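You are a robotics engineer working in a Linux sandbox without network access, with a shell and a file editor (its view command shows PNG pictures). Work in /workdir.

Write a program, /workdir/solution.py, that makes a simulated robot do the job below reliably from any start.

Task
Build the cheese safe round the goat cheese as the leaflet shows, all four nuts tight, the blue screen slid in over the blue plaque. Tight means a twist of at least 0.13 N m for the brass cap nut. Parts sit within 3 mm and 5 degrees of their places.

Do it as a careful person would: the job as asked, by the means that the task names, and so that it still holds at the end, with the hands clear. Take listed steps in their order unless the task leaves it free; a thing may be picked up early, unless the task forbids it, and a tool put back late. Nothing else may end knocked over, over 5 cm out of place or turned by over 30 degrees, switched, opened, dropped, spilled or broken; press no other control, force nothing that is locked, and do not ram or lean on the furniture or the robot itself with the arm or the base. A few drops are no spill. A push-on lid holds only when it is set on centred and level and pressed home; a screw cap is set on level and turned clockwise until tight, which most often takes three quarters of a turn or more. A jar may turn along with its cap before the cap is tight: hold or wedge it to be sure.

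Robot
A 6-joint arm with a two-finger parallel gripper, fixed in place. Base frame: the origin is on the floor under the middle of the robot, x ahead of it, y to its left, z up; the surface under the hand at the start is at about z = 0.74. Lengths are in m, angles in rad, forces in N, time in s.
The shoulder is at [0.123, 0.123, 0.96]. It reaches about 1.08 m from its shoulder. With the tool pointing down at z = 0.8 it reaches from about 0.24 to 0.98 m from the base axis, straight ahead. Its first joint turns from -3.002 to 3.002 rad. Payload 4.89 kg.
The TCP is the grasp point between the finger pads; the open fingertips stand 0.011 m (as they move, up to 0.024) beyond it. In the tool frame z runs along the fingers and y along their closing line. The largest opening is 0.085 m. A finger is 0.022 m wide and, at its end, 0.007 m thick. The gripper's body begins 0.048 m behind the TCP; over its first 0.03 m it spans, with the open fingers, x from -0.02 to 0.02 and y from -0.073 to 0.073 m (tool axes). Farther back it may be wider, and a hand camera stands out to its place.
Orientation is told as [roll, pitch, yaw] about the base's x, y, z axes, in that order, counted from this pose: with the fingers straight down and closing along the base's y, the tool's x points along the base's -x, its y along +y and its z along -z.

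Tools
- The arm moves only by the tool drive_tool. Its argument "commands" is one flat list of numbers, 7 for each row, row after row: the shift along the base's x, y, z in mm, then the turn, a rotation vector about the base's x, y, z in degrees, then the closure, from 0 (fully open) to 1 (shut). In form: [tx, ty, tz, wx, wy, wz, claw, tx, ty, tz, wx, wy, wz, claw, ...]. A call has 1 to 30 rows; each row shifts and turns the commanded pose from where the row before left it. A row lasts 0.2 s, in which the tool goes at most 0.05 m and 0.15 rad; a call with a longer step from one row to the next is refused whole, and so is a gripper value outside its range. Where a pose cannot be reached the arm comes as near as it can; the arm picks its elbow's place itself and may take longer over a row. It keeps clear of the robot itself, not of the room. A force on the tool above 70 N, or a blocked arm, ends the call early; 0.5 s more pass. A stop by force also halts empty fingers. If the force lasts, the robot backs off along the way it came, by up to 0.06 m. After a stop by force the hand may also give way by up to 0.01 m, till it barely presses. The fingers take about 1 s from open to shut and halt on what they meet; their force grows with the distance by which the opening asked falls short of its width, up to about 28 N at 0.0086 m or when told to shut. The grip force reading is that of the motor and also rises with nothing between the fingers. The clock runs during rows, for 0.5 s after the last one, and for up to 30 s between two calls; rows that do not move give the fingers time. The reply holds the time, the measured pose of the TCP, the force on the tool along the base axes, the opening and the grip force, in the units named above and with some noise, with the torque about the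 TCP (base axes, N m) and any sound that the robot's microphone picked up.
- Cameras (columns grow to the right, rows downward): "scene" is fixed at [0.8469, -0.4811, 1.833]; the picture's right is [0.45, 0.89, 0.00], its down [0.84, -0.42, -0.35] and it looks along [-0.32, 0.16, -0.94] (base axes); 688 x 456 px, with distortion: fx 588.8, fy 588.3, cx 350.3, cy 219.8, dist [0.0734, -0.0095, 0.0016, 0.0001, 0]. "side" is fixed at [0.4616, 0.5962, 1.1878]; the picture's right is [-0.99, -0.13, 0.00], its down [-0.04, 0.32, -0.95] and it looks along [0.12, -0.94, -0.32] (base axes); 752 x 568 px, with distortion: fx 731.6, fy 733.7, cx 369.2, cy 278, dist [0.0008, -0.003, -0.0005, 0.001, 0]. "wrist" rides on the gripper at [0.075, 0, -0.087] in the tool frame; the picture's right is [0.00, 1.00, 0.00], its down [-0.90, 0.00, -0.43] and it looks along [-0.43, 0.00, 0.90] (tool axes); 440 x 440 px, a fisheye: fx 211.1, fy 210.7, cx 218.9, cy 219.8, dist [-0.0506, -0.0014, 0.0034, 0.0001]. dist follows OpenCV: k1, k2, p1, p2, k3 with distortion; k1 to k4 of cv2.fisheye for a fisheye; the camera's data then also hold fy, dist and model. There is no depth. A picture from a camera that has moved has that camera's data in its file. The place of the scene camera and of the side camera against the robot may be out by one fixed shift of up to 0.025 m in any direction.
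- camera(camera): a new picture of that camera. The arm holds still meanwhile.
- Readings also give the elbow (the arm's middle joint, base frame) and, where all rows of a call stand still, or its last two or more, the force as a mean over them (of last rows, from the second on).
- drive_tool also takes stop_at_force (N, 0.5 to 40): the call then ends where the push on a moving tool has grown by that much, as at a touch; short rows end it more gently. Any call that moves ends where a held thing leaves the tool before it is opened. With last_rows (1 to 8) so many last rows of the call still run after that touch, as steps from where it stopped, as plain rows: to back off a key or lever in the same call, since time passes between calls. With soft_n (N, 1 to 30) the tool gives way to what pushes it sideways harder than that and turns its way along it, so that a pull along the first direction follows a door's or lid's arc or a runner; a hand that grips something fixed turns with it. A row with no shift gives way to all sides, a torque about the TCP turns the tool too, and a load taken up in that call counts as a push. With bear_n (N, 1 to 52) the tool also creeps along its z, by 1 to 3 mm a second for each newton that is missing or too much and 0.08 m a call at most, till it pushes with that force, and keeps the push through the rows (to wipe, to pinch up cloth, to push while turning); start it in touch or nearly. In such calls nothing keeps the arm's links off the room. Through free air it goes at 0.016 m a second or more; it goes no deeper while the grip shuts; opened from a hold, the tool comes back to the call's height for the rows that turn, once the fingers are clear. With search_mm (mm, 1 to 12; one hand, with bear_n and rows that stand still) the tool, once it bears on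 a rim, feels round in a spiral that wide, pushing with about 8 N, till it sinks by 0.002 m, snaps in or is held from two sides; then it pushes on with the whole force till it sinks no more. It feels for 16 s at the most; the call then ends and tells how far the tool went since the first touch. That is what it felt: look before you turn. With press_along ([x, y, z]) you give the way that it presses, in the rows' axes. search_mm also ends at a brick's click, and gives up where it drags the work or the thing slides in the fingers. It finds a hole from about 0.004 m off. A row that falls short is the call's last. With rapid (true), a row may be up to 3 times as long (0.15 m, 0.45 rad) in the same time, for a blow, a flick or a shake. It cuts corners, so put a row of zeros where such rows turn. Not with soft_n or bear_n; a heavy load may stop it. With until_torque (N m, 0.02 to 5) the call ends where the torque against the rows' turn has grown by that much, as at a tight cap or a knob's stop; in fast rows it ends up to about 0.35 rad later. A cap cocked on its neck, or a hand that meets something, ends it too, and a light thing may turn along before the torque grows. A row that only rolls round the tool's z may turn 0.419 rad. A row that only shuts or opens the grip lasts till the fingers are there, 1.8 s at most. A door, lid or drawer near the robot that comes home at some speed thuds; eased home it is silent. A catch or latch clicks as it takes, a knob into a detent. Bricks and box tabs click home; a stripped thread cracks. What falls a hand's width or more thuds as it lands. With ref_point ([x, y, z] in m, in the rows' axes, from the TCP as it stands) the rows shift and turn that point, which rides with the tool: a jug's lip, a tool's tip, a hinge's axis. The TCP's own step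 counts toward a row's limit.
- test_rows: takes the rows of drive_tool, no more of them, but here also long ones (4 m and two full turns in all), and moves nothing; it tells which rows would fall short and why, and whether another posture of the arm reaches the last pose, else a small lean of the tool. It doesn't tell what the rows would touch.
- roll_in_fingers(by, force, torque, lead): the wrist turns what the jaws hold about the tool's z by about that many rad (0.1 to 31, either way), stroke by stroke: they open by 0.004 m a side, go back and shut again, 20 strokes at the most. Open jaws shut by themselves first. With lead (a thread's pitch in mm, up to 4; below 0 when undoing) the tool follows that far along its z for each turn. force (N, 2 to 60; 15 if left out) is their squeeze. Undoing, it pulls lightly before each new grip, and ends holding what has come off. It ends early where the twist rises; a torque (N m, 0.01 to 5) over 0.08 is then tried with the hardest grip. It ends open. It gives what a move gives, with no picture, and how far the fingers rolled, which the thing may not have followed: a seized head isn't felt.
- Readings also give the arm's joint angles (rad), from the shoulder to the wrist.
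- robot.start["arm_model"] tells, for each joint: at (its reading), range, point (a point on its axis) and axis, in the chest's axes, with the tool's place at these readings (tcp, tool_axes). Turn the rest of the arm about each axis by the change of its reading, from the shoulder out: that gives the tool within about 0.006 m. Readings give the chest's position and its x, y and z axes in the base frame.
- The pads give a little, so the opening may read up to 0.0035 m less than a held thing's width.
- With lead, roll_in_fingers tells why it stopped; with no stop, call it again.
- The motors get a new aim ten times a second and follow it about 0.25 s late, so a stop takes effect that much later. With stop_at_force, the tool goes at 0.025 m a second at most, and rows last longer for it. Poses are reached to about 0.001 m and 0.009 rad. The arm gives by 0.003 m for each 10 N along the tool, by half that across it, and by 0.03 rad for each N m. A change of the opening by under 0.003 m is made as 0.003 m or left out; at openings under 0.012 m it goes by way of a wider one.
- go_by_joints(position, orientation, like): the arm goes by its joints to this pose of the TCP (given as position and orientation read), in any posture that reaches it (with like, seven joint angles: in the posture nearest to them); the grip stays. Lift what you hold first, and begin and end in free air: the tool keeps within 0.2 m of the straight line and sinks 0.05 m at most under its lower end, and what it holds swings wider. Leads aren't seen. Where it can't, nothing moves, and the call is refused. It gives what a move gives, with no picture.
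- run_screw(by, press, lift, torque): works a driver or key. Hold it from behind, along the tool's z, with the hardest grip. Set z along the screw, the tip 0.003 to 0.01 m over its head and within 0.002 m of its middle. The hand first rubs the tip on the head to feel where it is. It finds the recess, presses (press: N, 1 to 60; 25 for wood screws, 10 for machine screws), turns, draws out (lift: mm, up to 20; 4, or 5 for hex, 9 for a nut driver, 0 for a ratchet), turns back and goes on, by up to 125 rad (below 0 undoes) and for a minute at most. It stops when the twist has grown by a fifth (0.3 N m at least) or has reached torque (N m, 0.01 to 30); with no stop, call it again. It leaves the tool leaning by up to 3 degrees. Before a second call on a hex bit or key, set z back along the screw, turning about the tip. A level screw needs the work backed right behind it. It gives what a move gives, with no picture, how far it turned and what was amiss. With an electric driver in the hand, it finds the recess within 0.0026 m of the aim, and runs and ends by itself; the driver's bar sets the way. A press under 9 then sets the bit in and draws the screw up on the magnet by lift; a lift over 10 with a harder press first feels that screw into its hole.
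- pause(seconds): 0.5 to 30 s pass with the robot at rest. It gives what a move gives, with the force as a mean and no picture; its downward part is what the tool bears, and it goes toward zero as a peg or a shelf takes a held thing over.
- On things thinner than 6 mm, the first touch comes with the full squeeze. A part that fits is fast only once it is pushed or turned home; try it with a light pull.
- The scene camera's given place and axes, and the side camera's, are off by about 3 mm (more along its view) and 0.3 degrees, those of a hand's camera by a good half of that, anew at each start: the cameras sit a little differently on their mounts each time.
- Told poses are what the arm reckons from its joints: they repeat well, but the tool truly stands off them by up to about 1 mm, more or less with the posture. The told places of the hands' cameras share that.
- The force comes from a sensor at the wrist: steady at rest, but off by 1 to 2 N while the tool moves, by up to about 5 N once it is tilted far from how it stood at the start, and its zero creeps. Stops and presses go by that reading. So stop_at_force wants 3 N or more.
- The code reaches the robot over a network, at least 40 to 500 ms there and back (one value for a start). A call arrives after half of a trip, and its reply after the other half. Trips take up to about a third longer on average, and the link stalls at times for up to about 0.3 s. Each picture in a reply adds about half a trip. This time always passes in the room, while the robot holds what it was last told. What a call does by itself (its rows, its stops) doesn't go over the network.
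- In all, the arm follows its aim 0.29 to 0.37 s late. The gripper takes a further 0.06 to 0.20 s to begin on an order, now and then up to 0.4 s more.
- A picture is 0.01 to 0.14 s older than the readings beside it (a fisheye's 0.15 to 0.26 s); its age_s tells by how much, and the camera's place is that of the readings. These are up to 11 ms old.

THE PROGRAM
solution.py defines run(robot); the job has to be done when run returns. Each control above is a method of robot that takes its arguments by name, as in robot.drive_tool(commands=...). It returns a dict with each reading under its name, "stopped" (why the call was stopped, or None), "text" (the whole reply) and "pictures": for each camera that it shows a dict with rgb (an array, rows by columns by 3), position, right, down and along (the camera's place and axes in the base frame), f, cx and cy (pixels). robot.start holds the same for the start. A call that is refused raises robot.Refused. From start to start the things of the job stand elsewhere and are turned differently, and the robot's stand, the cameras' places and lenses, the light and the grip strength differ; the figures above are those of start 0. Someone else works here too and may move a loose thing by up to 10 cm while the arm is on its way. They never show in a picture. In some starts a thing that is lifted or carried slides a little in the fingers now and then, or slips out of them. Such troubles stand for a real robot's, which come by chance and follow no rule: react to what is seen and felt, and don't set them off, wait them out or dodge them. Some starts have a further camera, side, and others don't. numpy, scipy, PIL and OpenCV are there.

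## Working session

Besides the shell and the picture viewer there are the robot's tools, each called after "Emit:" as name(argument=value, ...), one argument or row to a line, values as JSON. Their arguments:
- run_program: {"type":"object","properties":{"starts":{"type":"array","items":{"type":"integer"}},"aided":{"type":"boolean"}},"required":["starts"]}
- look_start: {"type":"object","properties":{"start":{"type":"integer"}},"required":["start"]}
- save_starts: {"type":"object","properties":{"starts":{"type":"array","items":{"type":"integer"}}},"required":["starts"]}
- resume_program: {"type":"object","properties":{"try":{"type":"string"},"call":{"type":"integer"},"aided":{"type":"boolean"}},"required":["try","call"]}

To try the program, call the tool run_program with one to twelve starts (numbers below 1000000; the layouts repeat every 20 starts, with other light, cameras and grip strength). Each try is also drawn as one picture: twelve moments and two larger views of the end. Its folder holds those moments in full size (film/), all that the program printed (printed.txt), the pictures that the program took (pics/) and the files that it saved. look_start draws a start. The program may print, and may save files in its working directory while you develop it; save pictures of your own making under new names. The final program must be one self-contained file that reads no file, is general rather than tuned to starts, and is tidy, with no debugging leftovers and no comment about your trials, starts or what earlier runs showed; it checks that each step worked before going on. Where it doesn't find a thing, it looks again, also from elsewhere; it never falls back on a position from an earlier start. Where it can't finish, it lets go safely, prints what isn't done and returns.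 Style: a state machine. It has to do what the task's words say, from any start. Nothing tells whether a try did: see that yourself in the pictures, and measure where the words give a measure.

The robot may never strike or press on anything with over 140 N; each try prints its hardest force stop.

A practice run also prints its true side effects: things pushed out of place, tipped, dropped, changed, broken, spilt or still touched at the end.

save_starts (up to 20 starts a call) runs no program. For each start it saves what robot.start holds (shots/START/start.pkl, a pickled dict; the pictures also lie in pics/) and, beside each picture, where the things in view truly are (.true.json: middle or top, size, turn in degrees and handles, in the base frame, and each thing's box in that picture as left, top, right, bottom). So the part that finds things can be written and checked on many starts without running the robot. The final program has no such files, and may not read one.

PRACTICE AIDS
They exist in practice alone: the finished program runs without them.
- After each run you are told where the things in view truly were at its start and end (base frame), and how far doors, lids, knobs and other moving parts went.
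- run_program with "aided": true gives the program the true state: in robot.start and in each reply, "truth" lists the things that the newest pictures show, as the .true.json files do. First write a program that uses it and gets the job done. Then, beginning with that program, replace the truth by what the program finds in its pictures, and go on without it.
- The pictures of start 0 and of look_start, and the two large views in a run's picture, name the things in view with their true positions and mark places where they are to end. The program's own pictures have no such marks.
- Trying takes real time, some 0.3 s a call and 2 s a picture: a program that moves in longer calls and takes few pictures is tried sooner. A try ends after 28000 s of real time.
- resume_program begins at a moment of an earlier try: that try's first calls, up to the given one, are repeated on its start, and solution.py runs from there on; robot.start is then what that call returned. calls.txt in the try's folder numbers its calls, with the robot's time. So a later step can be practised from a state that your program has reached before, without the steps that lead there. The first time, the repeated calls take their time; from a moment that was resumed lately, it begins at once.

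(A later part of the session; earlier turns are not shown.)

View /workdir/v/a.png

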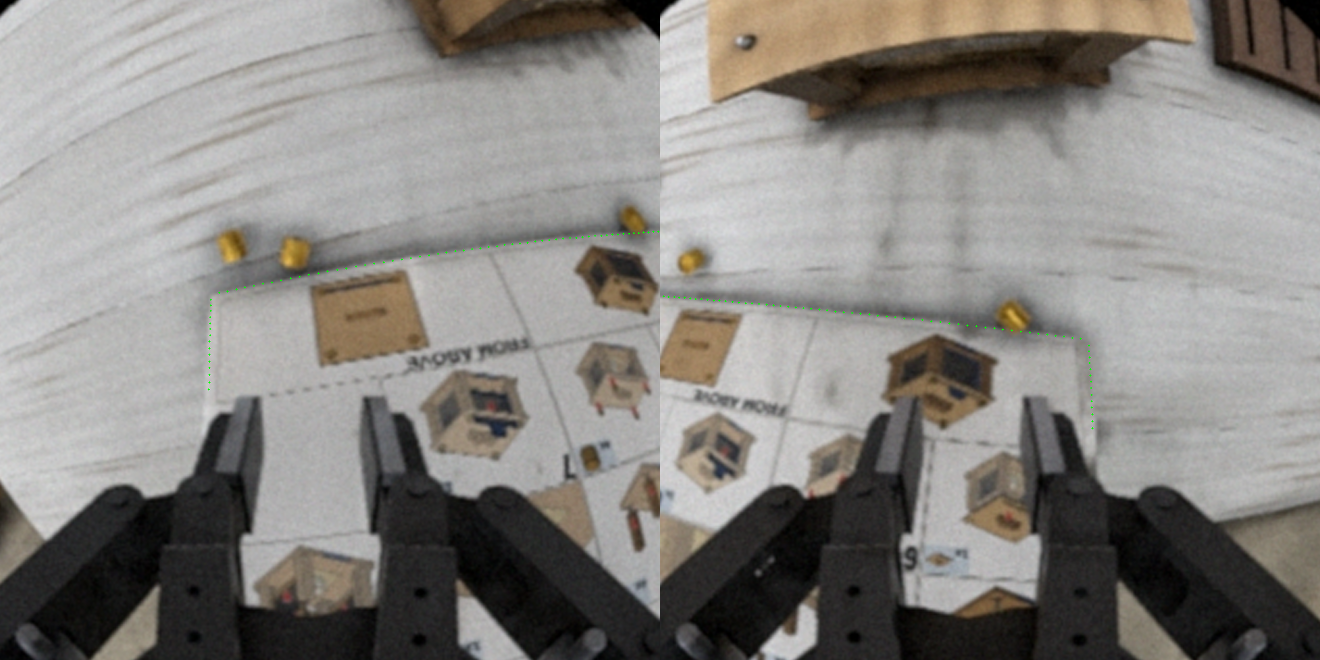

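```bash
cd /workdir && wc -l src/*.py && cat mk.sh build.sh ev.sh && cat src/10_geometry.py src/20_parts.py
```

```text
  186 src/10_geometry.py
   71 src/20_parts.py
  360 src/30_vision.py
  236 src/40_detect.py
  231 src/50_arm.py
  191 src/60_kinds.py
  614 src/70_job.py
 1889 total
#!/bin/bash
cd /workdir; ./build.sh; (cat core.py devshim.py; echo "RESUME=${1:-None}"; cat devjob.py $2) > solution.py; python3 -m py_compile solution.py
#!/bin/bash
cd /workdir; cat src/[0-9]*.py > core.py
#!/bin/bash
for d in "$@"; do echo "#### $d"; grep -E '^   (RETRY|SLID|MISS|DROP|NOW|SKIP|SCREEN|plan|stock|NOTE)|heard|Traceback|Error' runs/$d/log.txt | sed 's/array//; s/true-est/te/; s/ \+/ /g; s/the commanded.*//' | awk '{k=$1 $2 $3 $4; if(k==p && ($1=="RETRY"||$1=="SCREEN")) n++; else n=0; p=k; if(n<2) print}' | cut -c1-${W:-150}; done
import copy
import enum
import functools
import itertools

import cv2
import numpy as np
from scipy import ndimage
from scipy.spatial import ConvexHull
from scipy.spatial.transform import Rotation

MM = 0.001
DEG = np.pi / 180
QUARTER = np.pi / 2
UP = np.array([0.0, 0.0, 1.0])


# ---------------------------------------------------------------- rigid poses (4 x 4)

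def pose(place=(0, 0, 0), turn=(0, 0, 0)):
    """The pose with this origin and this rotation vector."""
    matrix = np.eye(4)
    matrix[:3, :3] = cv2.Rodrigues(np.array(turn, float))[0]
    matrix[:3, 3] = place
    return matrix


def level(x, y, z, yaw=0.0):
    return pose((x, y, z), (0, 0, yaw))


def inverse(matrix):
    result = np.eye(4)
    result[:3, :3] = matrix[:3, :3].T
    result[:3, 3] = -matrix[:3, :3].T @ matrix[:3, 3]
    return result


def carry(matrix, points):
    return np.asarray(points, float) @ matrix[:3, :3].T + matrix[:3, 3]


def shifted(matrix, by):
    return pose(by) @ matrix


def turn_of(matrix):
    return Rotation.from_matrix(matrix[:3, :3]).as_rotvec()


def yaw_of(matrix):
    """The heading of a pose's y axis less a quarter turn; holds for the tool pointing down too."""
    return np.arctan2(-matrix[0, 1], matrix[1, 1])


def tilt_of(matrix):
    return np.arccos(np.clip(matrix[2, 2], -1, 1))


def is_upright(matrix):
    return tilt_of(matrix) < 30 * DEG


def wrap(angle, period=2 * np.pi):
    return (angle + period / 2) % period - period / 2


def bearing(place):
    return np.arctan2(place[1], place[0])


def heading(angle):
    return np.array([np.cos(angle), np.sin(angle), 0.0])


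def unit(vectors):
    return vectors / (np.linalg.norm(vectors, axis=-1, keepdims=True) + 1e-12)


def apart(a, b):
    """The distance of two poses in plan view."""
    return np.linalg.norm(a[:2, 3] - b[:2, 3])


DOWN = pose(turn=(0, np.pi, 0))


def tool_down(place, yaw):
    return level(*place, yaw) @ DOWN


# ---------------------------------------------------------------- shapes

class Solid:
    """A convex body: its bounding planes and its edges."""

    def __init__(self, points):
        self.points = np.asarray(points, float)
        hull = ConvexHull(self.points)
        self.planes, face = np.unique(np.round(hull.equations, 7) + 0.0, axis=0, return_inverse=True)
        face = face.ravel()
        ends, sides = [], []
        for i, j in itertools.product(range(len(face)), range(3)):
            other = hull.neighbors[i, j]
            if other > i and face[i] != face[other]:
                ends.append(self.points[np.delete(hull.simplices[i], j)])
                sides.append((face[i], face[other]))
        self.ends, self.sides = np.array(ends), np.array(sides)

    def outline(self, eye):
        """The edges that bound the body as seen from the eye."""
        front = self.planes[:, :3] @ eye + self.planes[:, 3] > 0
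        return self.ends[front[self.sides[:, 0]] != front[self.sides[:, 1]]]

    def hides(self, eye, points, grow=0.0):
        """Which of the lines from the eye to these points pass through the body."""
        start = self.planes[:, :3] @ eye + self.planes[:, 3] - grow
        slope = (points - eye) @ self.planes[:, :3].T
        cut = -start / np.where(np.abs(slope) < 1e-12, 1e-12, slope)
        enter = np.where(slope < 0, cut, 0).max(axis=1)
        leave = np.where(slope >= 0, cut, 1).min(axis=1)
        return enter < np.minimum(leave, 1)

    def distance(self, points):
        """A lower bound of the points' distances from the body, negative inside."""
        return (points @ self.planes[:, :3].T + self.planes[:, 3]).max(axis=1)


def box(xs, ys, zs):
    """A box between these limits, in mm."""
    return Solid(np.array(list(itertools.product(xs, ys, zs))) * MM)


def turned(*rings, corners=16):
    """A body of revolution from (radius, height) pairs, in mm."""
    angles = np.arange(corners) * 2 * np.pi / corners
    return Solid(np.array([(r * np.cos(a), r * np.sin(a), z) for r, z in rings for a in angles]) * MM)


def polygon(corners, z, contrast):
    """Edges round a level patch whose corners run anticlockwise, in mm."""
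    points = np.array([(x, y, z) for x, y in corners]) * MM
    return [(a, b, contrast) for a, b in zip(points, np.roll(points, -1, axis=0))]


def rectangle(x, y, half_x, half_y, z, contrast):
    signs = ((-1, -1), (1, -1), (1, 1), (-1, 1))
    return polygon([(x + i * half_x, y + j * half_y) for i, j in signs], z, contrast)


def circle(x, y, radius, z, contrast):
    angles = np.arange(12) * np.pi / 6
    return polygon(zip(x + 1.03 * radius * np.cos(angles), y + 1.03 * radius * np.sin(angles)), z, contrast)


class Shape:
    """Convex bodies, the contrast of their outline from some height (mm) up, and further edges on their top faces."""

    def __init__(self, solids, contrast=None, marks=(), outline_from=-1):
        self.solids, self.contrast, self.marks, self.outline_from = solids, contrast, list(marks), outline_from * MM
        self.points = np.vstack([solid.points for solid in solids])
        self.middle = (self.points.min(axis=0) + self.points.max(axis=0)) / 2
        self.radius = np.linalg.norm(self.points - self.middle, axis=1).max()

    def wire(self):
        """Points along all edges."""
        return np.vstack([np.linspace(a, b, int(np.linalg.norm(b - a) / (7 * MM)) + 2) for solid in self.solids for a, b in solid.ends])


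def distances(points, things):
    """Lower bounds of the points' distances from the nearest of these (shape, pose) pairs."""
    return np.min([solid.distance(carry(inverse(where), points)) for shape, where in things for solid in shape.solids], axis=0)


def gap(thing, others, enough=0.03):
    """The least distance from a (shape, pose) to any of the others, as far as it is under enough."""
    least = enough
    for other in others:
        if np.linalg.norm(carry(thing[1], thing[0].middle) - carry(other[1], other[0].middle)) < thing[0].radius + other[0].radius + least:
            for (shape, where), (against, there) in ((thing, other), (other, thing)):
                points = carry(inverse(there) @ where, shape.wire)
                points = points[np.linalg.norm(points - against.middle, axis=1) < against.radius + enough]
                if len(points):
                    least = min(least, *(solid.distance(points).min() for solid in against.solids))
    return least

# ---------------------------------------------------------------- the kit (mm, each part from the middle of its underside)

TABLE = 0.74
PITCH = 80
CORNERS = ((-1, -1), (1, -1), (1, 1), (-1, 1))
RACK_SLOTS = (-57, -19, 19, 57)

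BOARD = box((-104, 104), (-104, 104), (0, 18))
RODS = [box((i * PITCH - 2.5, i * PITCH + 2.5), (j * PITCH - 2.5, j * PITCH + 2.5), (18, 154)) for i, j in CORNERS]
BASE = Shape([BOARD], 'wood', rectangle(0, 0, 50.1, 50.1, 19, 'straw'))
BASE_TOP = Shape([BOARD], 'wood', BASE.marks, outline_from=17)
BASE_WITH_RODS = Shape([BOARD] + RODS)

POST_TOP = ((-15, -15), (15, -15), (15, -4), (10.5, -4), (10.5, 4), (15, 4),
            (15, 15), (4, 15), (4, 10.5), (-4, 10.5), (-4, 15), (-15, 15))
POST_BODY = [box((-15, 15), (-15, 15), (0, 124))]
POST_OUTLINE = Shape(POST_BODY, 'wood')
POST_BLANK = Shape(POST_BODY, 'wood', circle(0, 0, 3.4, 124, 'dark') + rectangle(0, 0, 15, 15, 124, 'any'))
POST = Shape(POST_BODY, 'wood', circle(0, 0, 3.4, 124, 'dark') * 2 + polygon(POST_TOP, 124, 'any'))

PANE = box((-68.5, 68.5), (-3, 3), (0, 119))
TAB = box((-24, 24), (-3, 3), (119, 158))
FLY_SCREEN = Shape([PANE], None, rectangle(0, 0, 68.5, 3, 119, 'wood'))
BLUE_SCREEN = Shape([PANE, TAB], None, rectangle(0, 0, 68.5, 3, 119, 'blue') + rectangle(0, 0, 14, 3, 158, 'blue')[::2])
RACK = Shape([box((-80, 80), (-75, 75), (0, 32))], 'dark')

HANDLE = Solid([(i * x * MM, j * 9 * MM, z * MM) for i, j in CORNERS for x, z in ((38, 8), (33, 31), (28, 35))])
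ROOF_SLOT = rectangle(0, -PITCH, 69.5, 4, 8, 'dark')
ROOF = Shape([box((-102, 102), (-102, 102), (0, 8)), HANDLE], 'wood', ROOF_SLOT)
ROOF_TOP = Shape(ROOF.solids, None, rectangle(0, 0, 102, 102, 8, 'any') + ROOF_SLOT)

NUT = Shape([turned((9.2, 0), (9.2, 18), (5, 20.4), (1, 21))], 'brass')
CHEESE = Shape([turned((24.7, 0), (27.2, 4), (27.2, 29), (24.7, 33))], 'any')
CHEESE_ON_STRAW = Shape([turned((25.2, 0), (27.7, 4), (27.7, 29), (25.2, 33))], 'blue')
LEAFLET = Shape([Solid([(x * MM, y * MM, z * MM) for x in (-212, 212) for y, z in ((-96, 0), (97, 0), (92, 266))])])


# ---------------------------------------------------------------- the hand (tool frame)

MOUNT = pose((0.0751, 0, -0.0872)) @ pose(turn=(0, -0.445, 0)) @ pose(turn=(0, 0, QUARTER))
WIDEST = 0.085


def fingertip(opening):
    """How far the fingertips stand beyond the TCP at this opening."""
    return -0.033 + np.sqrt(0.057 ** 2 - (opening / 2 - 0.006) ** 2)


def gripper_shape(opening):
    return gripper_of(round(opening / MM))


@functools.cache
def gripper_of(millimetres):
    half, tip = millimetres / 2, fingertip(millimetres * MM) / MM

    def plate(side, half_x, outline):
        return Solid([(x * MM, side * y * MM, z * MM) for y, z in outline for x in (-half_x, half_x)])

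    solids = [box((-20, 20), (-40, 40), (-100, -46))]
    for side in (-1, 1):
        solids += [
            plate(side, 11, [(half, tip), (half + 7, tip), (half + 13, tip - 7), (half + 13, tip - 42), (half, tip - 42)]),
            plate(side, 19.5, [(half + 1, tip - 38), (half + 13, tip - 38), (19, -70), (6, -70)]),
            plate(side, 14, [(half + 13, tip - 42), (half + 28, tip - 43), (61 + half / 3.5, -62 - half / 3),
                             (61 + half / 3.5, -95), (30, -95)])]
    return Shape(solids)


WRIST = Shape([turned((39, -98), (45, -240), corners=10), box((-55, -30), (-17, 17), (-125, -80)), box((38, 97), (-14, 14), (-125, -81))])
```

```bash
cd /workdir && cat src/30_vision.py
```

```text
# ---------------------------------------------------------------- pictures

CONTRASTS = {
    'dark': (-0.33, -0.33, -0.33),
    'wood': (1.0, 0.0, -1.0),
    'straw': (-0.5, 1.0, -0.5),
    'brass': (0.6, 0.4, -1.0),
    'blue': (-1.0, 0.0, 1.0),
    'any': (0.0, 0.0, 0.0),
}


def within(values, low, high, soft):
    return np.clip(0.5 + np.minimum(values - low, high - values) / soft, 0, 1)


# Surfaces by brightness (the table's is 1) and the logarithms of red over green and green over blue.
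SURFACES = {
    'light': lambda light, a, b: light,
    'table': lambda light, a, b: within(a, -0.05, 0.045, 0.03) * within(b, -0.06, 0.04, 0.03) * within(light, 0.45, 9, 0.1),
    'straw': lambda light, a, b: within(a, 0.03, 0.17, 0.04) * within(b, 0.31, 0.56, 0.06) * within(light, 0.5, 9, 0.1),
    'wood': lambda light, a, b: within(a, 0.09, 0.5, 0.05) * within(b - a, -0.06, 0.26, 0.08) * within(b, 0.14, 9, 0.06),
    'oak': lambda light, a, b: within(a, 0.185, 0.5, 0.05) * within(b - a, -0.03, 0.26, 0.08) * within(light, 0.25, 9, 0.1),
    'base': lambda *colour: np.maximum(SURFACES['oak'](*colour), SURFACES['straw'](*colour)),
    'pine': lambda light, a, b: within(a, 0.09, 0.21, 0.04) * within(b - a, 0.01, 0.2, 0.06) * within(light, 0.55, 9, 0.15),
    'brass': lambda light, a, b: within(a, 0.05, 0.4, 0.05) * within(b - a, 0.4, 9, 0.16) * within(light, 0.25, 9, 0.1),
    'blue': lambda light, a, b: within(a + b, -9, -0.22, 0.15) * within(light, 0.08, 9, 0.04),
    'dark': lambda light, a, b: within(light, -9, 0.45, 0.15),
    'rind': lambda light, a, b: within(a, -0.01, 0.07, 0.03) * within(b, 0.035, 0.16, 0.03) * within(light, 0.6, 9, 0.1),
    'print': lambda light, a, b: np.maximum(within(a + b, 0.12, 9, 0.08), within(light, -9, 0.5, 0.1)),
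}


def camera_of(picture):
    axes = np.array([picture['right'], picture['down'], picture['along']], float).T
    return pose(picture['position'], Rotation.from_matrix(axes).as_rotvec())


class View:
    """A picture of the hand camera, with the tool's pose and the fingers' opening."""

    def __init__(self, picture, tool, opening, mount=MOUNT, white=None):
        self.lens = np.array([picture['f'], picture.get('fy', picture['f'])])
        self.middle = np.array([picture['cx'], picture['cy']])
        self.dist = picture['dist']
        self.tool, self.camera, self.maps = tool, tool @ mount, {}
        self.hand, self.things = [(gripper_shape(opening), tool)], []
        raw = np.asarray(picture['rgb'], np.float32)
        self.white, brightness = table_white(raw, white)
        self.rgb = raw / (self.white * brightness).astype(np.float32)
        self.size = np.array(raw.shape[1::-1])

    @property
    def eye(self):
        return self.camera[:3, 3]

    def pixels(self, local):
        """The pixels of points given in the camera's frame."""
        k = self.dist
        radius = np.hypot(local[..., 0], local[..., 1]) + 1e-12
        angle = np.arctan2(radius, local[..., 2])
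        square = np.minimum(angle, 1.6) ** 2
        gain = angle / radius * (1 + square * (k[0] + square * (k[1] + square * (k[2] + square * k[3]))))
        return local[..., :2] * gain[..., None] * self.lens + self.middle

    def project(self, points):
        return self.pixels(carry(inverse(self.camera), points))

    def framed(self, pixels):
        return np.linalg.norm(pixels - (self.size - 1) / 2, axis=-1) < self.size[0] / 2 - 4

    def behind(self, things):
        """The same view, minding that these (shape, pose) pairs hide what lies behind them."""
        view = copy.copy(self)
        view.things = self.things + list(things)
        return view

    def sees(self, points):
        """Which points lie in the picture and are not hidden."""
        flat = np.reshape(points, (-1, 3))
        seen = self.framed(self.project(flat))
        for shape, where in self.hand + self.things:
            back = inverse(where)
            eye, local = carry(back, self.eye), carry(back, flat[seen])
            hidden = np.zeros(len(local), bool)
            for solid in shape.solids:
                hidden |= solid.hides(eye, local, 1.5 * MM)
            seen[np.flatnonzero(seen)[hidden]] = False
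        return seen.reshape(np.shape(points)[:-1])

    def colours(self, points):
        return sample(self.rgb, self.project(points))

    def clear(self):
        """The pixels that show the room, not the hand or what it holds."""
        grid = np.dstack(np.meshgrid(np.arange(self.size[0]), np.arange(self.size[1])))
        mask = self.framed(grid).astype(np.uint8)
        shares = np.linspace(0, 1, 7)[:, None, None]
        for shape, where in self.hand:
            for solid in shape.solids:
                points = solid.ends[:, 0] * shares + solid.ends[:, 1] * (1 - shares)
                pixels = self.project(carry(where, points.reshape(-1, 3)))
                cv2.fillConvexPoly(mask, cv2.convexHull(pixels.astype(np.int32)), 0)
        return cv2.erode(mask, np.ones((7, 7), np.uint8)).astype(np.float32)

    def creases(self):
        """For four directions, how near each pixel is to an edge across that direction; 0 on the hand."""
        smooth = cv2.GaussianBlur(np.log(self.rgb + 0.08), (0, 0), 0.8)
        down, right = np.gradient(smooth, axis=(0, 1))
        slopes = [np.linalg.norm(right * np.cos(angle) + down * np.sin(angle), axis=2) for angle in np.arange(4) * np.pi / 4]
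        return [cv2.GaussianBlur((np.tanh(slope / 0.1) - 0.35).astype(np.float32) * self.clear, (0, 0), 1.0) for slope in slopes]

    def map_of(self, kind):
        """For each pixel, how much it looks like this kind of surface, from 0 to 1."""
        if kind not in self.maps:
            red, green, blue = np.moveaxis(cv2.GaussianBlur(self.rgb, (0, 0), 0.7) + 0.02, 2, 0)
            self.maps[kind] = SURFACES[kind]((red + green + blue) / 3, np.log(red / green), np.log(green / blue))
        return self.maps[kind]


def sample(image, pixels, how=cv2.INTER_LINEAR):
    flat = np.reshape(pixels, (-1, 2)).astype(np.float32)
    count = len(flat)
    grid = np.pad(flat, ((0, 1024 - count % 1024), (0, 0))).reshape(-1, 1024, 2)
    values = cv2.remap(image, grid[..., 0], grid[..., 1], how, borderMode=cv2.BORDER_REPLICATE)
    return values.reshape((-1,) + image.shape[2:])[:count].reshape(np.shape(pixels)[:-1] + image.shape[2:])


def table_white(raw, white=None):
    """The colour cast and the brightness of the pale table top in a picture."""
    pixels = cv2.blur(raw, (5, 5))[::3, ::3].reshape(-1, 3) + 1.0
    shade = pixels / (1.0 if white is None else white)
    pale = (shade.max(axis=1) - shade.min(axis=1) < 0.2 * shade.max(axis=1)) & (shade.mean(axis=1) > 70)
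    if pale.sum() < 50:
        return (np.ones(3) if white is None else white), 170.0
    pixels = pixels[pale]
    bright = pixels[pixels.mean(axis=1) >= np.percentile(pixels.mean(axis=1), 50)]
    if white is None:
        white = np.median(bright / bright.mean(axis=1, keepdims=True), axis=0)
    return white, np.median(bright.mean(axis=1))


# ---------------------------------------------------------------- fitting shapes to edges

class Edges:
    """Points along the edges of a shape that a view should show, in the shape's frame."""

    def __init__(self, view, shape, where, spacing=2.5, hidden_too=False):
        self.view = view
        eye = carry(inverse(where), view.eye)
        lines = [(a, b, contrast, np.cross(UP, b - a), False) for a, b, contrast in shape.marks if eye[2] > a[2]]
        for solid in shape.solids if shape.contrast else ():
            middle = solid.points.mean(axis=0)
            for a, b in solid.outline(eye):
                across = np.cross(b - a, a - eye)
                if min(a[2], b[2]) > shape.outline_from:
                    lines.append((a, b, shape.contrast, across * np.sign(across @ (middle - a)), True))
        rows = []
        for a, b, contrast, inward, is_outline in lines:
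            length = np.linalg.norm(np.diff(view.project(carry(where, [a, b])), axis=0))
            count = int(np.clip(length / spacing + 0.5, 1, 60))
            trim = min(0.4, 1.5 / max(length, 1e-6)) if count > 2 else 0.0
            for share in trim + (1 - 2 * trim) * (np.arange(count) + 0.5) / count:
                rows.append([*(a + share * (b - a)), *unit(b - a), *unit(inward), *CONTRASTS[contrast], is_outline])
        rows = np.array(rows).reshape(-1, 13)
        points, inward, is_outline = rows[:, :3], rows[:, 6:9], rows[:, 12:] > 0
        keep = view.sees(carry(where, points)) | hidden_too
        outside = points - inward * 0.3 * MM
        probe = np.where(is_outline, eye + 3 * (outside - eye), points + UP * 0.3 * MM)
        for solid in shape.solids:
            keep &= ~solid.hides(eye, probe)
        rows = rows[keep]
        self.points, self.along, self.inward, self.contrast = rows[:, :3], rows[:, 3:6], rows[:, 6:9], rows[:, 9:12]

    def lay(self, local):
        """The points' pixels and inward normals, with the shape at this pose in the camera's frame."""
        stack = np.array([self.points, self.points + self.along * 1e-4, self.points + self.inward * 1e-4])
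        pixels, ahead, within = self.view.pixels(carry(local, stack))
        normals = unit((ahead - pixels)[:, ::-1] * (-1, 1))
        return pixels, normals * np.sign(np.sum(normals * (within - pixels), axis=1, keepdims=True))

    def steps(self, pixels, normals, offsets):
        """How strongly the picture steps the expected way at these offsets along the normals."""
        sideways = np.array([-1.0, 0.0, 1.0])[:, None, None, None] * (normals[:, ::-1] * (-1, 1))[:, None]
        places = pixels[:, None] + offsets[:, None] * normals[:, None] + sideways
        half = 0.75 * normals[:, None]
        change = (sample(self.view.rgb, places + half, cv2.INTER_CUBIC)
                  - sample(self.view.rgb, places - half, cv2.INTER_CUBIC)).mean(axis=0)
        signed = np.einsum('noc,nc->no', change, self.contrast)
        return np.where(self.contrast.any(axis=1)[:, None], signed, np.linalg.norm(change, axis=2) * 0.6)

    def match(self, local, reach):
        """The nearest strong edge to each point: its pixel, the normal and a weight."""
        pixels, normals = self.lay(local)
        offsets = np.arange(-reach - 0.5, reach + 0.75, 0.5)
        steps = self.steps(pixels, normals, offsets)
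        inner = steps[:, 1:-1]
        peaks = (inner >= steps[:, :-2]) & (inner > steps[:, 2:])
        ranking = np.where(peaks, inner, 0) * np.exp(-0.5 * (offsets[1:-1] / reach) ** 2)
        best, rows = ranking.argmax(axis=1) + 1, np.arange(len(pixels))
        before, top, after = steps[rows, best - 1], steps[rows, best], steps[rows, best + 1]
        fine = np.clip(0.5 * (before - after) / np.minimum(before - 2 * top + after, -1e-6), -0.5, 0.5)
        weights = np.clip((top - 0.015) / 0.05, 0, 1) * (ranking.max(axis=1) > 0)
        return pixels + (offsets[best] + 0.5 * fine)[:, None] * normals, normals, weights

    def score(self, local):
        """The mean evidence for the edges with the shape at this pose."""
        pixels, normals = self.lay(local)
        steps = self.steps(pixels, normals, np.array([-1.0, 0.0, 1.0])).max(axis=1)
        return np.mean(np.clip(steps / 0.12, -0.3, 1))


def adjust(edge_sets, locals_of, spreads, reaches=(5, 3, 2, 1.5), start=None):
    """Fits parameters to edges.

    locals_of(values) gives each set's pose in its camera's frame; the values are drawn to zero as
    far as their spreads allow. Returns the values and the share of edge points that were met.
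    """
    spreads = np.asarray(spreads, float)
    values = np.zeros(len(spreads)) if start is None else np.array(start, float)
    if sum(len(edges.points) for edges in edge_sets) < 6:
        return values, 0.0
    for reach in reaches:
        matches = [edges.match(local, reach) if len(edges.points) else None
                   for edges, local in zip(edge_sets, locals_of(values))]
        weights = np.concatenate([match[2] for match in matches if match])

        def misses(trial):
            return np.concatenate([np.sum((edges.view.pixels(carry(local, edges.points)) - match[0]) * match[1], axis=1)
                                   for edges, local, match in zip(edge_sets, locals_of(trial), matches) if match])

        errors = misses(values)
        slopes = np.array([(misses(values + step) - errors) / 1e-5 for step in np.eye(len(values)) * 1e-5]).T
        change = np.zeros(len(values))
        for scale in (0.6 * reach, 0.4 * reach, 0.3 * reach, 0.3 * reach):
            trust = weights / (1 + ((errors + slopes @ change) / scale) ** 2) ** 2
            change = -np.linalg.solve(slopes.T @ (slopes * trust[:, None]) + np.diag(spreads ** -2),
                                      slopes.T @ (errors * trust) + values * spreads ** -2)
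        values = values + change
    return values, np.mean((weights > 0.2) & (np.abs(misses(values)) < 1.0))


def resting(where, turn=0.3):
    """The spreads, in its own axes, of a thing that may slide and turn on a level top."""
    up = np.abs(where[2, :3])
    return np.concatenate([20 * MM * (1 - up), turn * up]) + 1e-6


def fit(view, shape, where, spreads=None, reaches=(5, 3, 2)):
    """Refines a pose by shifts along and turns about its own axes. Returns it with the share of edges met."""
    spreads, values = resting(where) if spreads is None else spreads, np.zeros(6)

    def moved(trial):
        return where @ pose(trial[:3], trial[3:])

    for stage in (reaches, (1.5, 1.5)):
        values, share = adjust([Edges(view, shape, moved(values))], lambda trial: [inverse(view.camera) @ moved(trial)],
                               spreads, stage, values)
    return moved(values), share


def evidence(view, shape, where):
    """How strongly a view shows the edges of a shape at this pose."""
    edges = Edges(view, shape, where)
    return edges.score(inverse(view.camera) @ where) if len(edges.points) > 5 else -1.0


def misfit(view, shape, where):
    """By how many pixels the edges of a shape at this pose miss those of a view, up to 1.5."""
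    edges, local = Edges(view, shape, where, spacing=1.0), inverse(view.camera) @ where
    if len(edges.points) < 6:
        return 1.5
    matched, normals, weights = edges.match(local, 2)
    misses = np.abs(np.sum((matched - edges.lay(local)[0]) * normals, axis=1))
    return np.sqrt(np.mean(np.where(weights > 0.2, np.minimum(misses, 1.5), 1.5) ** 2))


def calibrate(views, base):
    """The hand camera's pose on the tool and the base's pose, from views of it with the hand turned different ways."""
    def poses_of(values):
        return MOUNT @ pose(values[:3], values[3:6]), base @ level(*values[6:])

    spreads = [2 * MM] * 3 + [0.003] * 3 + [0.02, 0.02, 1.5 * MM, 0.2]
    values = np.zeros(len(spreads))
    for reaches in ((6, 4, 3), (2, 1.5, 1.5)):
        mount, where = poses_of(values)
        for view in views:
            view.camera = view.tool @ mount
        values, share = adjust([Edges(view, BASE, where) for view in views],
                               lambda trial: [inverse(view.tool @ poses_of(trial)[0]) @ poses_of(trial)[1] for view in views],
                               spreads, reaches, values)
    return *poses_of(values), share


STILL = (0.3 * MM, 0.2 * MM, 0.5 * MM, 0.002, 0.002, 0.002)
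SINKING = (0.2 * MM, 0.2 * MM, 2 * MM, 0.002, 0.002, 0.002)
LOOSE = (3 * MM, 0.3 * MM, 5 * MM, 0.02, 0.05, 0.005)


def fit_held(view, shape, held, slack):
    """A held thing's pose in the tool's frame, given where it was last and how far it can slide.

    A straight slide is believed readily, any other change only where the picture speaks clearly for it.
    """
    still, score = settle_held(view, shape, held, STILL)
    sunk, sunk_score = scan_held(view, shape, held, slack)
    moved, moved_score = search_held(view, shape, held, slack)
    if moved_score > max(score, sunk_score) + 0.1:
        return moved
    return sunk if sunk_score > max(0.7, score - 0.03) else still


def slid(held, values):
    return pose(values[:3], values[3:]) @ held


def settle_held(view, shape, held, spreads):
    """Refines a held thing's pose in the tool's frame. Returns it with the evidence for its edges."""
    local = inverse(view.camera) @ view.tool
    edges = Edges(view, shape, view.tool @ held)
    if len(edges.points) < 6:
        return held, 0.0
    values, _ = adjust([edges], lambda trial: [local @ slid(held, trial)], spreads, (2.5, 1.5, 1.5))
    return slid(held, values), edges.score(local @ slid(held, values))


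def scan_held(view, shape, held, slack):
    """How far a held thing has slid straight up or down. Returns its pose in the tool's frame with the evidence for its edges."""
    local = inverse(view.camera) @ view.tool
    edges = Edges(view, shape, view.tool @ held, hidden_too=True)
    options = [shifted(held, -view.tool[2, :3] * slide) for slide in np.arange(-16 * MM, slack, MM)]
    return settle_held(view, shape, max(options, key=lambda option: edges.score(local @ option)), SINKING)


def search_held(view, shape, held, slack):
    """Where a held thing has slid and turned to. Returns its pose in the tool's frame with the evidence for its edges."""
    local = inverse(view.camera) @ view.tool
    edges = Edges(view, shape, view.tool @ held, spacing=4, hidden_too=True)
    normals = edges.lay(local @ held)[1]
    directions = np.round(np.arctan2(normals[:, 1], normals[:, 0]) / (np.pi / 4)).astype(int) % 4
    points = carry(held, edges.points)

    def scores(trials):
        moved = np.einsum('tij,pj->tpi', Rotation.from_rotvec(trials[:, 3:]).as_matrix(), points) + trials[:, None, :3]
        pixels = view.pixels(carry(local, moved))
        return sum(sample(view.creases[k], pixels[:, directions == k]).sum(axis=1) for k in np.unique(directions))

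    random = np.random.default_rng(0)
    spreads = np.array([5 * MM, 0.2 * MM, 0, 0.02, 0.08, 0.003])
    trials = random.normal(size=(5000, 6)) * spreads
    trials[:, :3] -= random.uniform(-8 * MM, slack, (len(trials), 1)) * view.tool[2, :3]
    spreads[2] = 6 * MM
    for shrink in (0.25, 0.12, 0.06):
        best = trials[np.argsort(-scores(trials))[:60]]
        trials = np.vstack([best, np.repeat(best, 25, axis=0) + random.normal(size=(1500, 6)) * spreads * shrink])
    best = trials[np.argsort(-scores(trials))[[0, 5, 20]]]
    return max((settle_held(view, shape, slid(held, values), LOOSE) for values in best), key=lambda pair: pair[1])
```

```bash
cd /workdir && cat src/40_detect.py
```

```text
# ---------------------------------------------------------------- finding things

def surface(views, kind, points):
    """How much these points look like a kind of surface, from -1 to 1, and 0 where no view shows them."""
    total, weight = 0.0, 0.01
    for view in views:
        pixels = view.project(points)
        steepness = np.clip(unit(view.eye - points)[..., 2], 0, 1)
        trust = sample(view.clear, pixels) * view.framed(pixels) * steepness ** 4
        total = total + trust * (2 * sample(view.map_of(kind), pixels) - 1)
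        weight = weight + trust
    return (total / weight).astype(np.float32)


def plan_grid(centre, half, step, z):
    offsets = np.arange(-round(half / step), round(half / step) + 1) * step
    xs, ys = np.meshgrid(centre[0] + offsets, centre[1] + offsets, indexing='ij')
    return np.dstack([xs, ys, np.full_like(xs, z)])


def peaks(scores, least, spacing):
    """The indices of the local maxima above a level, best first."""
    found = np.argwhere((scores == ndimage.maximum_filter(scores, 2 * spacing + 1)) & (scores > least))
    kept = []
    for index in sorted(map(tuple, found), key=lambda index: -scores[index]):
        if all(np.hypot(index[0] - i, index[1] - j) > spacing for i, j in kept):
            kept.append(index)
    return kept


def spots(xs, ys):
    return np.array(list(itertools.product(xs, ys)), float)


def ring(radius, count=12):
    return np.array([radius * heading(angle)[:2] for angle in np.arange(count) * 2 * np.pi / count])


def frame(half, count=4):
    side = spots(np.linspace(-half, half, count + 1)[:-1], [-half])
    return np.vstack([side @ level(0, 0, 0, k * QUARTER)[:2, :2].T for k in range(4)])


def search(views, probes, centre, half, floor, step, yaws=(0.0,), least=0.5):
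    """Slides and turns a pattern over the table. Returns (score, pose) pairs, best first.

    A probe is (kind of surface, height in mm, spots in mm, weight); a negative weight asks for anything else.
    """
    margin = int(max(np.linalg.norm(probe[2], axis=1).max() for probe in probes) * MM / step) + 2
    size = 2 * round(half / step) + 1
    maps = [surface(views, kind, plan_grid(centre, (size // 2 + margin) * step, step, floor + z * MM))
            for kind, z, _, _ in probes]
    best, best_yaw = np.full((size, size), -9.0, np.float32), np.zeros((size, size))
    for yaw in yaws:
        scores = np.zeros((size, size), np.float32)
        for values, (_, _, places, weight) in zip(maps, probes):
            cells = np.round(places @ level(0, 0, 0, yaw)[:2, :2].T * MM / step).astype(int) + margin
            scores += sum(values[i:i + size, j:j + size] for i, j in cells) * np.float32(weight / len(cells))
        best_yaw[scores > best] = yaw
        best = np.maximum(best, scores)
    best = cv2.GaussianBlur(best, (0, 0), 0.7) / sum(abs(probe[3]) for probe in probes)
    grid = plan_grid(centre, size // 2 * step, step, floor)
    return [(best[index], level(*grid[index], best_yaw[index])) for index in peaks(best, least, int(0.014 / step) + 1)]


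def turns(degrees, period=360):
    return np.arange(0, period, degrees) * DEG


def nearest_view(views, where):
    """The view that looks most steeply down on a place that it shows."""
    point = where[:3, 3] + UP * 0.02
    return max(views, key=lambda view: unit(view.eye - point)[2] + view.sees(point[None])[0])


def find_base(views, centre, half, floor):
    """The base's pose, to within a quarter turn, in a list that is empty if it is not seen."""
    probes = [('straw', 19, frame(43), 2), ('straw', 19, frame(58), -1), ('oak', 18, frame(60), 1),
              ('oak', 18, frame(97, 6), 1), ('oak', 8, frame(116, 6), -0.5)]
    for _, where in search(views, probes, centre, half, floor, 5 * MM, turns(5, 90), 0.45)[:1]:
        where, share = fit(nearest_view(views, where), BASE, where, reaches=(7, 5, 3, 2))
        if share > 0.5:
            return [where]
    return []


def find_roof(views, centre, half, floor):
    probes = [('pine', 8, frame(96, 6), 2), ('pine', 8, frame(58), 1), ('pine', 8, frame(110, 6), -1)]
    for _, where in search(views, probes, centre, half, floor, 5 * MM, turns(4, 90), 0.45)[:1]:
        view = nearest_view(views, where)
        where, _ = fit(view, Shape(ROOF.solids[:1], 'wood'), where, reaches=(8, 5, 3, 2))
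        slot = np.array([(x, -PITCH, 8) for x in range(-60, 61, 10)]) * MM
        sides = [where @ level(0, 0, 0, k * QUARTER) for k in range(4)]
        marks = [surface(views, 'pine', carry(side, slot)).mean() for side in sides]
        where, share = fit(view, ROOF, sides[np.argmin(marks)], reaches=(3, 2))
        if share > 0.5 and np.sort(marks)[1] - min(marks) > 0.4:
            return [where]
    return []


def rack_slot(rack, slot):
    return rack @ level(0, RACK_SLOTS[slot] * MM, 5 * MM)


def find_rack(views, centre, half, floor, filled):
    """The rack's pose; filled tells which slots hold a screen, the last one being the blue screen's."""
    rails = range(-60, 61, 15)
    probes = [('dark', 32, np.vstack([frame(70), frame(40)]), 2), ('dark', 16, frame(92), -1)]
    if any(filled[:3]):
        probes.append(('pine', 124, spots(rails, [y for y, full in zip(RACK_SLOTS[:3], filled) if full]), 1.5))
    if filled[3]:
        probes += [('blue', 121, spots(rails, RACK_SLOTS[3:]), 1), ('blue', 155, spots((-15, 0, 15), RACK_SLOTS[3:]), 0.5)]
    for _, where in search(views, probes, centre, half, floor, 5 * MM, turns(6), 0.1)[:1]:
        yaws = yaw_of(where) + np.arange(-8, 9) * DEG
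        for _, where in search(views, probes, where[:3, 3], 0.014, floor, 2 * MM, yaws, 0.3)[:1]:
            return where
    return None


def find_leaflet(views, centre, half, floor):
    probes = []
    for up, drawn, blank, weight in ((45, (-118, -101, -84, 80, 103, 126), (-180, -155, -45, 25, 45, 160, 185), 2),
                                     (125, (-155, -52, 52), (-103, 103, 135, 165), 1),
                                     (205, (-155, -52, 25, 52, 80, 155), (-108,), 0.5)):
        y, z = -94 + up * np.cos(55 * DEG), up * np.sin(55 * DEG)
        probes += [('print', z, spots(drawn, (y - 7, y + 7)), weight), ('table', z, spots(blank, (y - 7, y + 7)), weight)]
    yaws = bearing(centre) - QUARTER + np.arange(-48, 49, 4) * DEG
    found = search(views, probes, centre, half, floor, 8 * MM, yaws, 0.55)
    return found[0][1] if found else None


def distinct(poses, spacing):
    """The poses without those that lie close to an earlier one."""
    kept = []
    for where in poses:
        if all(apart(where, other) > spacing for other in kept):
            kept.append(where)
    return kept


def find_nuts(views, centre, half, floor):
    probes = [('brass', 12, np.vstack([ring(3, 6), [(0, 0)]]), 2), ('brass', 12, ring(20), -1)]
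    found = [(unit(view.eye - where[:3, 3])[2], where) for view in views
             for _, where in search([view], probes, centre, half, floor, 2.5 * MM, least=0.3)[:10]
             if view.sees(carry(where, [NUT.middle]))[0]]
    return distinct([where for _, where in sorted(found, key=lambda pair: -pair[0])], 0.017)


def find_cheese(views, centre, half, floor):
    ground = 'base' if floor > TABLE + 0.01 else 'table'
    probes = [('rind', 32, np.vstack([ring(10, 6), ring(20)]), 2), (ground, 10, ring(40, 16), 1)]
    return [where for _, where in search(views, probes, centre, half, floor, 3 * MM, least=0.45)[:1]]


def find_bores(view, centre, half, floor):
    """Dark dots in oak at the height of a standing post's top."""
    step = 1.25 * MM
    grid = plan_grid(centre, half, step, floor + 124 * MM)
    pixels = view.project(grid)
    light, oak = sample(view.map_of('light'), pixels), sample(view.map_of('oak'), pixels)
    radius = np.hypot(*np.mgrid[-8:9, -8:9]) * step
    core, rim = (zone.astype(np.float32) / zone.sum() for zone in (radius < 2.1 * MM, (radius > 6 * MM) & (radius < 9.5 * MM)))
    darkest_rim = cv2.erode(light, (rim > 0).astype(np.uint8))
    scores = (1 - cv2.filter2D(light, -1, core) / np.maximum(darkest_rim, 0.05)) * cv2.filter2D(oak, -1, rim) ** 2
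    scores *= sample(view.clear, pixels) * view.framed(pixels) * (unit(view.eye - grid)[..., 2] > 0.55)
    return [level(*grid[index][:2], floor) for index in peaks(scores, 0.1, 12)[:16]]


def groove_mark(view, side):
    """How clearly a post shows a groove on its +x side: as a stripe down that face, or else as a notch in its top."""
    def contrast(groove, beside):
        groove, beside = (np.log(view.colours(carry(side, np.multiply(points, MM))) + 0.05) for points in (groove, beside))
        return np.linalg.norm(groove - beside.mean(axis=0), axis=1).mean()

    heights = [z for z in range(60, 115, 6) if view.sees(carry(side, np.array([(15, -9, z), (15, 9, z)]) * MM)).all()]
    if len(heights) > 2 and unit(carry(inverse(side), view.eye) - (15 * MM, 0, 90 * MM))[0] > 0.15:
        return np.mean([contrast([(15, y, z) for y in (-2.5, 0, 2.5)], [(15, -9, z), (15, 9, z)]) for z in heights])
    return contrast([(x, y, 124) for x in (12, 13.5) for y in (-2, 0, 2)], [(12.5, -8.5, 124), (12.5, 8.5, 124), (8, 0, 124)])


def fit_post(view, where):
    """A standing post's pose from its bore's place, with its grooves facing its x and y, and the share of edges met."""
    top = Shape(POST_BODY, None, rectangle(0, 0, 15, 15, 124, 'any'))
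    where = max((where @ level(0, 0, 0, yaw) for yaw in turns(6, 90)), key=lambda option: evidence(view, top, option))
    where, _ = fit(view, POST_BLANK, where, reaches=(3, 2))
    sides = [where @ level(0, 0, 0, k * QUARTER) for k in range(4)]
    marks = np.array([groove_mark(view, side) for side in sides])
    return fit(view, POST, sides[np.argmax(marks + np.roll(marks, -1))], reaches=(2,))


def find_posts(views, centre, half, floor):
    """The poses of the standing posts."""
    body = np.array([(x, y, z) for z in (122, 100, 75, 50, 25) for x, y in ring(7, 4)]) * MM
    found = []
    for where in [bore for view in views for bore in find_bores(view, centre, half, floor)]:
        points = carry(where, body)
        showing = {view: points[seen] for view in views for seen in [view.sees(points)] if seen[:8].all()}
        if not showing or any(apart(where, other) < 0.02 for other in found):
            continue
        if min(sample(view.map_of('wood'), view.project(seen)).mean() for view, seen in showing.items()) > 0.7:
            where, share = fit_post(nearest_view(showing, where), where)
            if share > 0.55:
                found.append(where)
    return found


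def lying(shape):
    """The pose, from the spot under its middle, of an upright shape that has fallen along x."""
    return pose((-shape.middle[2], 0, shape.points[:, 0].max()), (0, QUARTER, 0))


def find_lying_posts(views, centre, half, floor):
    lengths = range(-50, 51, 20)
    probes = [('oak', 22, spots(lengths, (-7, 7)), 2), ('oak', 15, spots(lengths, (-32, 32)), -1), ('oak', 15, spots((-80, 80), (-7, 7)), -0.5)]
    found = []
    for _, spot in search(views, probes, centre, half, floor, 4 * MM, turns(6, 180), 0.5)[:8]:
        view = nearest_view(views, spot)
        where, share = fit(view, POST_OUTLINE, spot @ lying(POST), reaches=(7, 5, 3, 2))
        if share > 0.6 and view.sees(carry(where, POST.wire)).mean() > 0.7:
            found.append(where)
    return distinct(found, 0.03)


def plaque_mark(view, side):
    """How much cooler in colour the middle of the base's -y side is than its ends, or None if that is hidden."""
    warmths = []
    for xs in (range(-28, 29, 4), [*range(-72, -47, 4), *range(48, 73, 4)]):
        face = carry(side, np.array([(x, -104.5, z) for x in xs for z in (8, 11)]) * MM)
        seen = view.sees(face)
        if seen.mean() < 0.3:
            return None
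        colours = view.colours(face[seen]) + 0.02
        warmths.append(np.log(colours[:, 0] / colours[:, 2]).mean())
    return warmths[1] - warmths[0]
```

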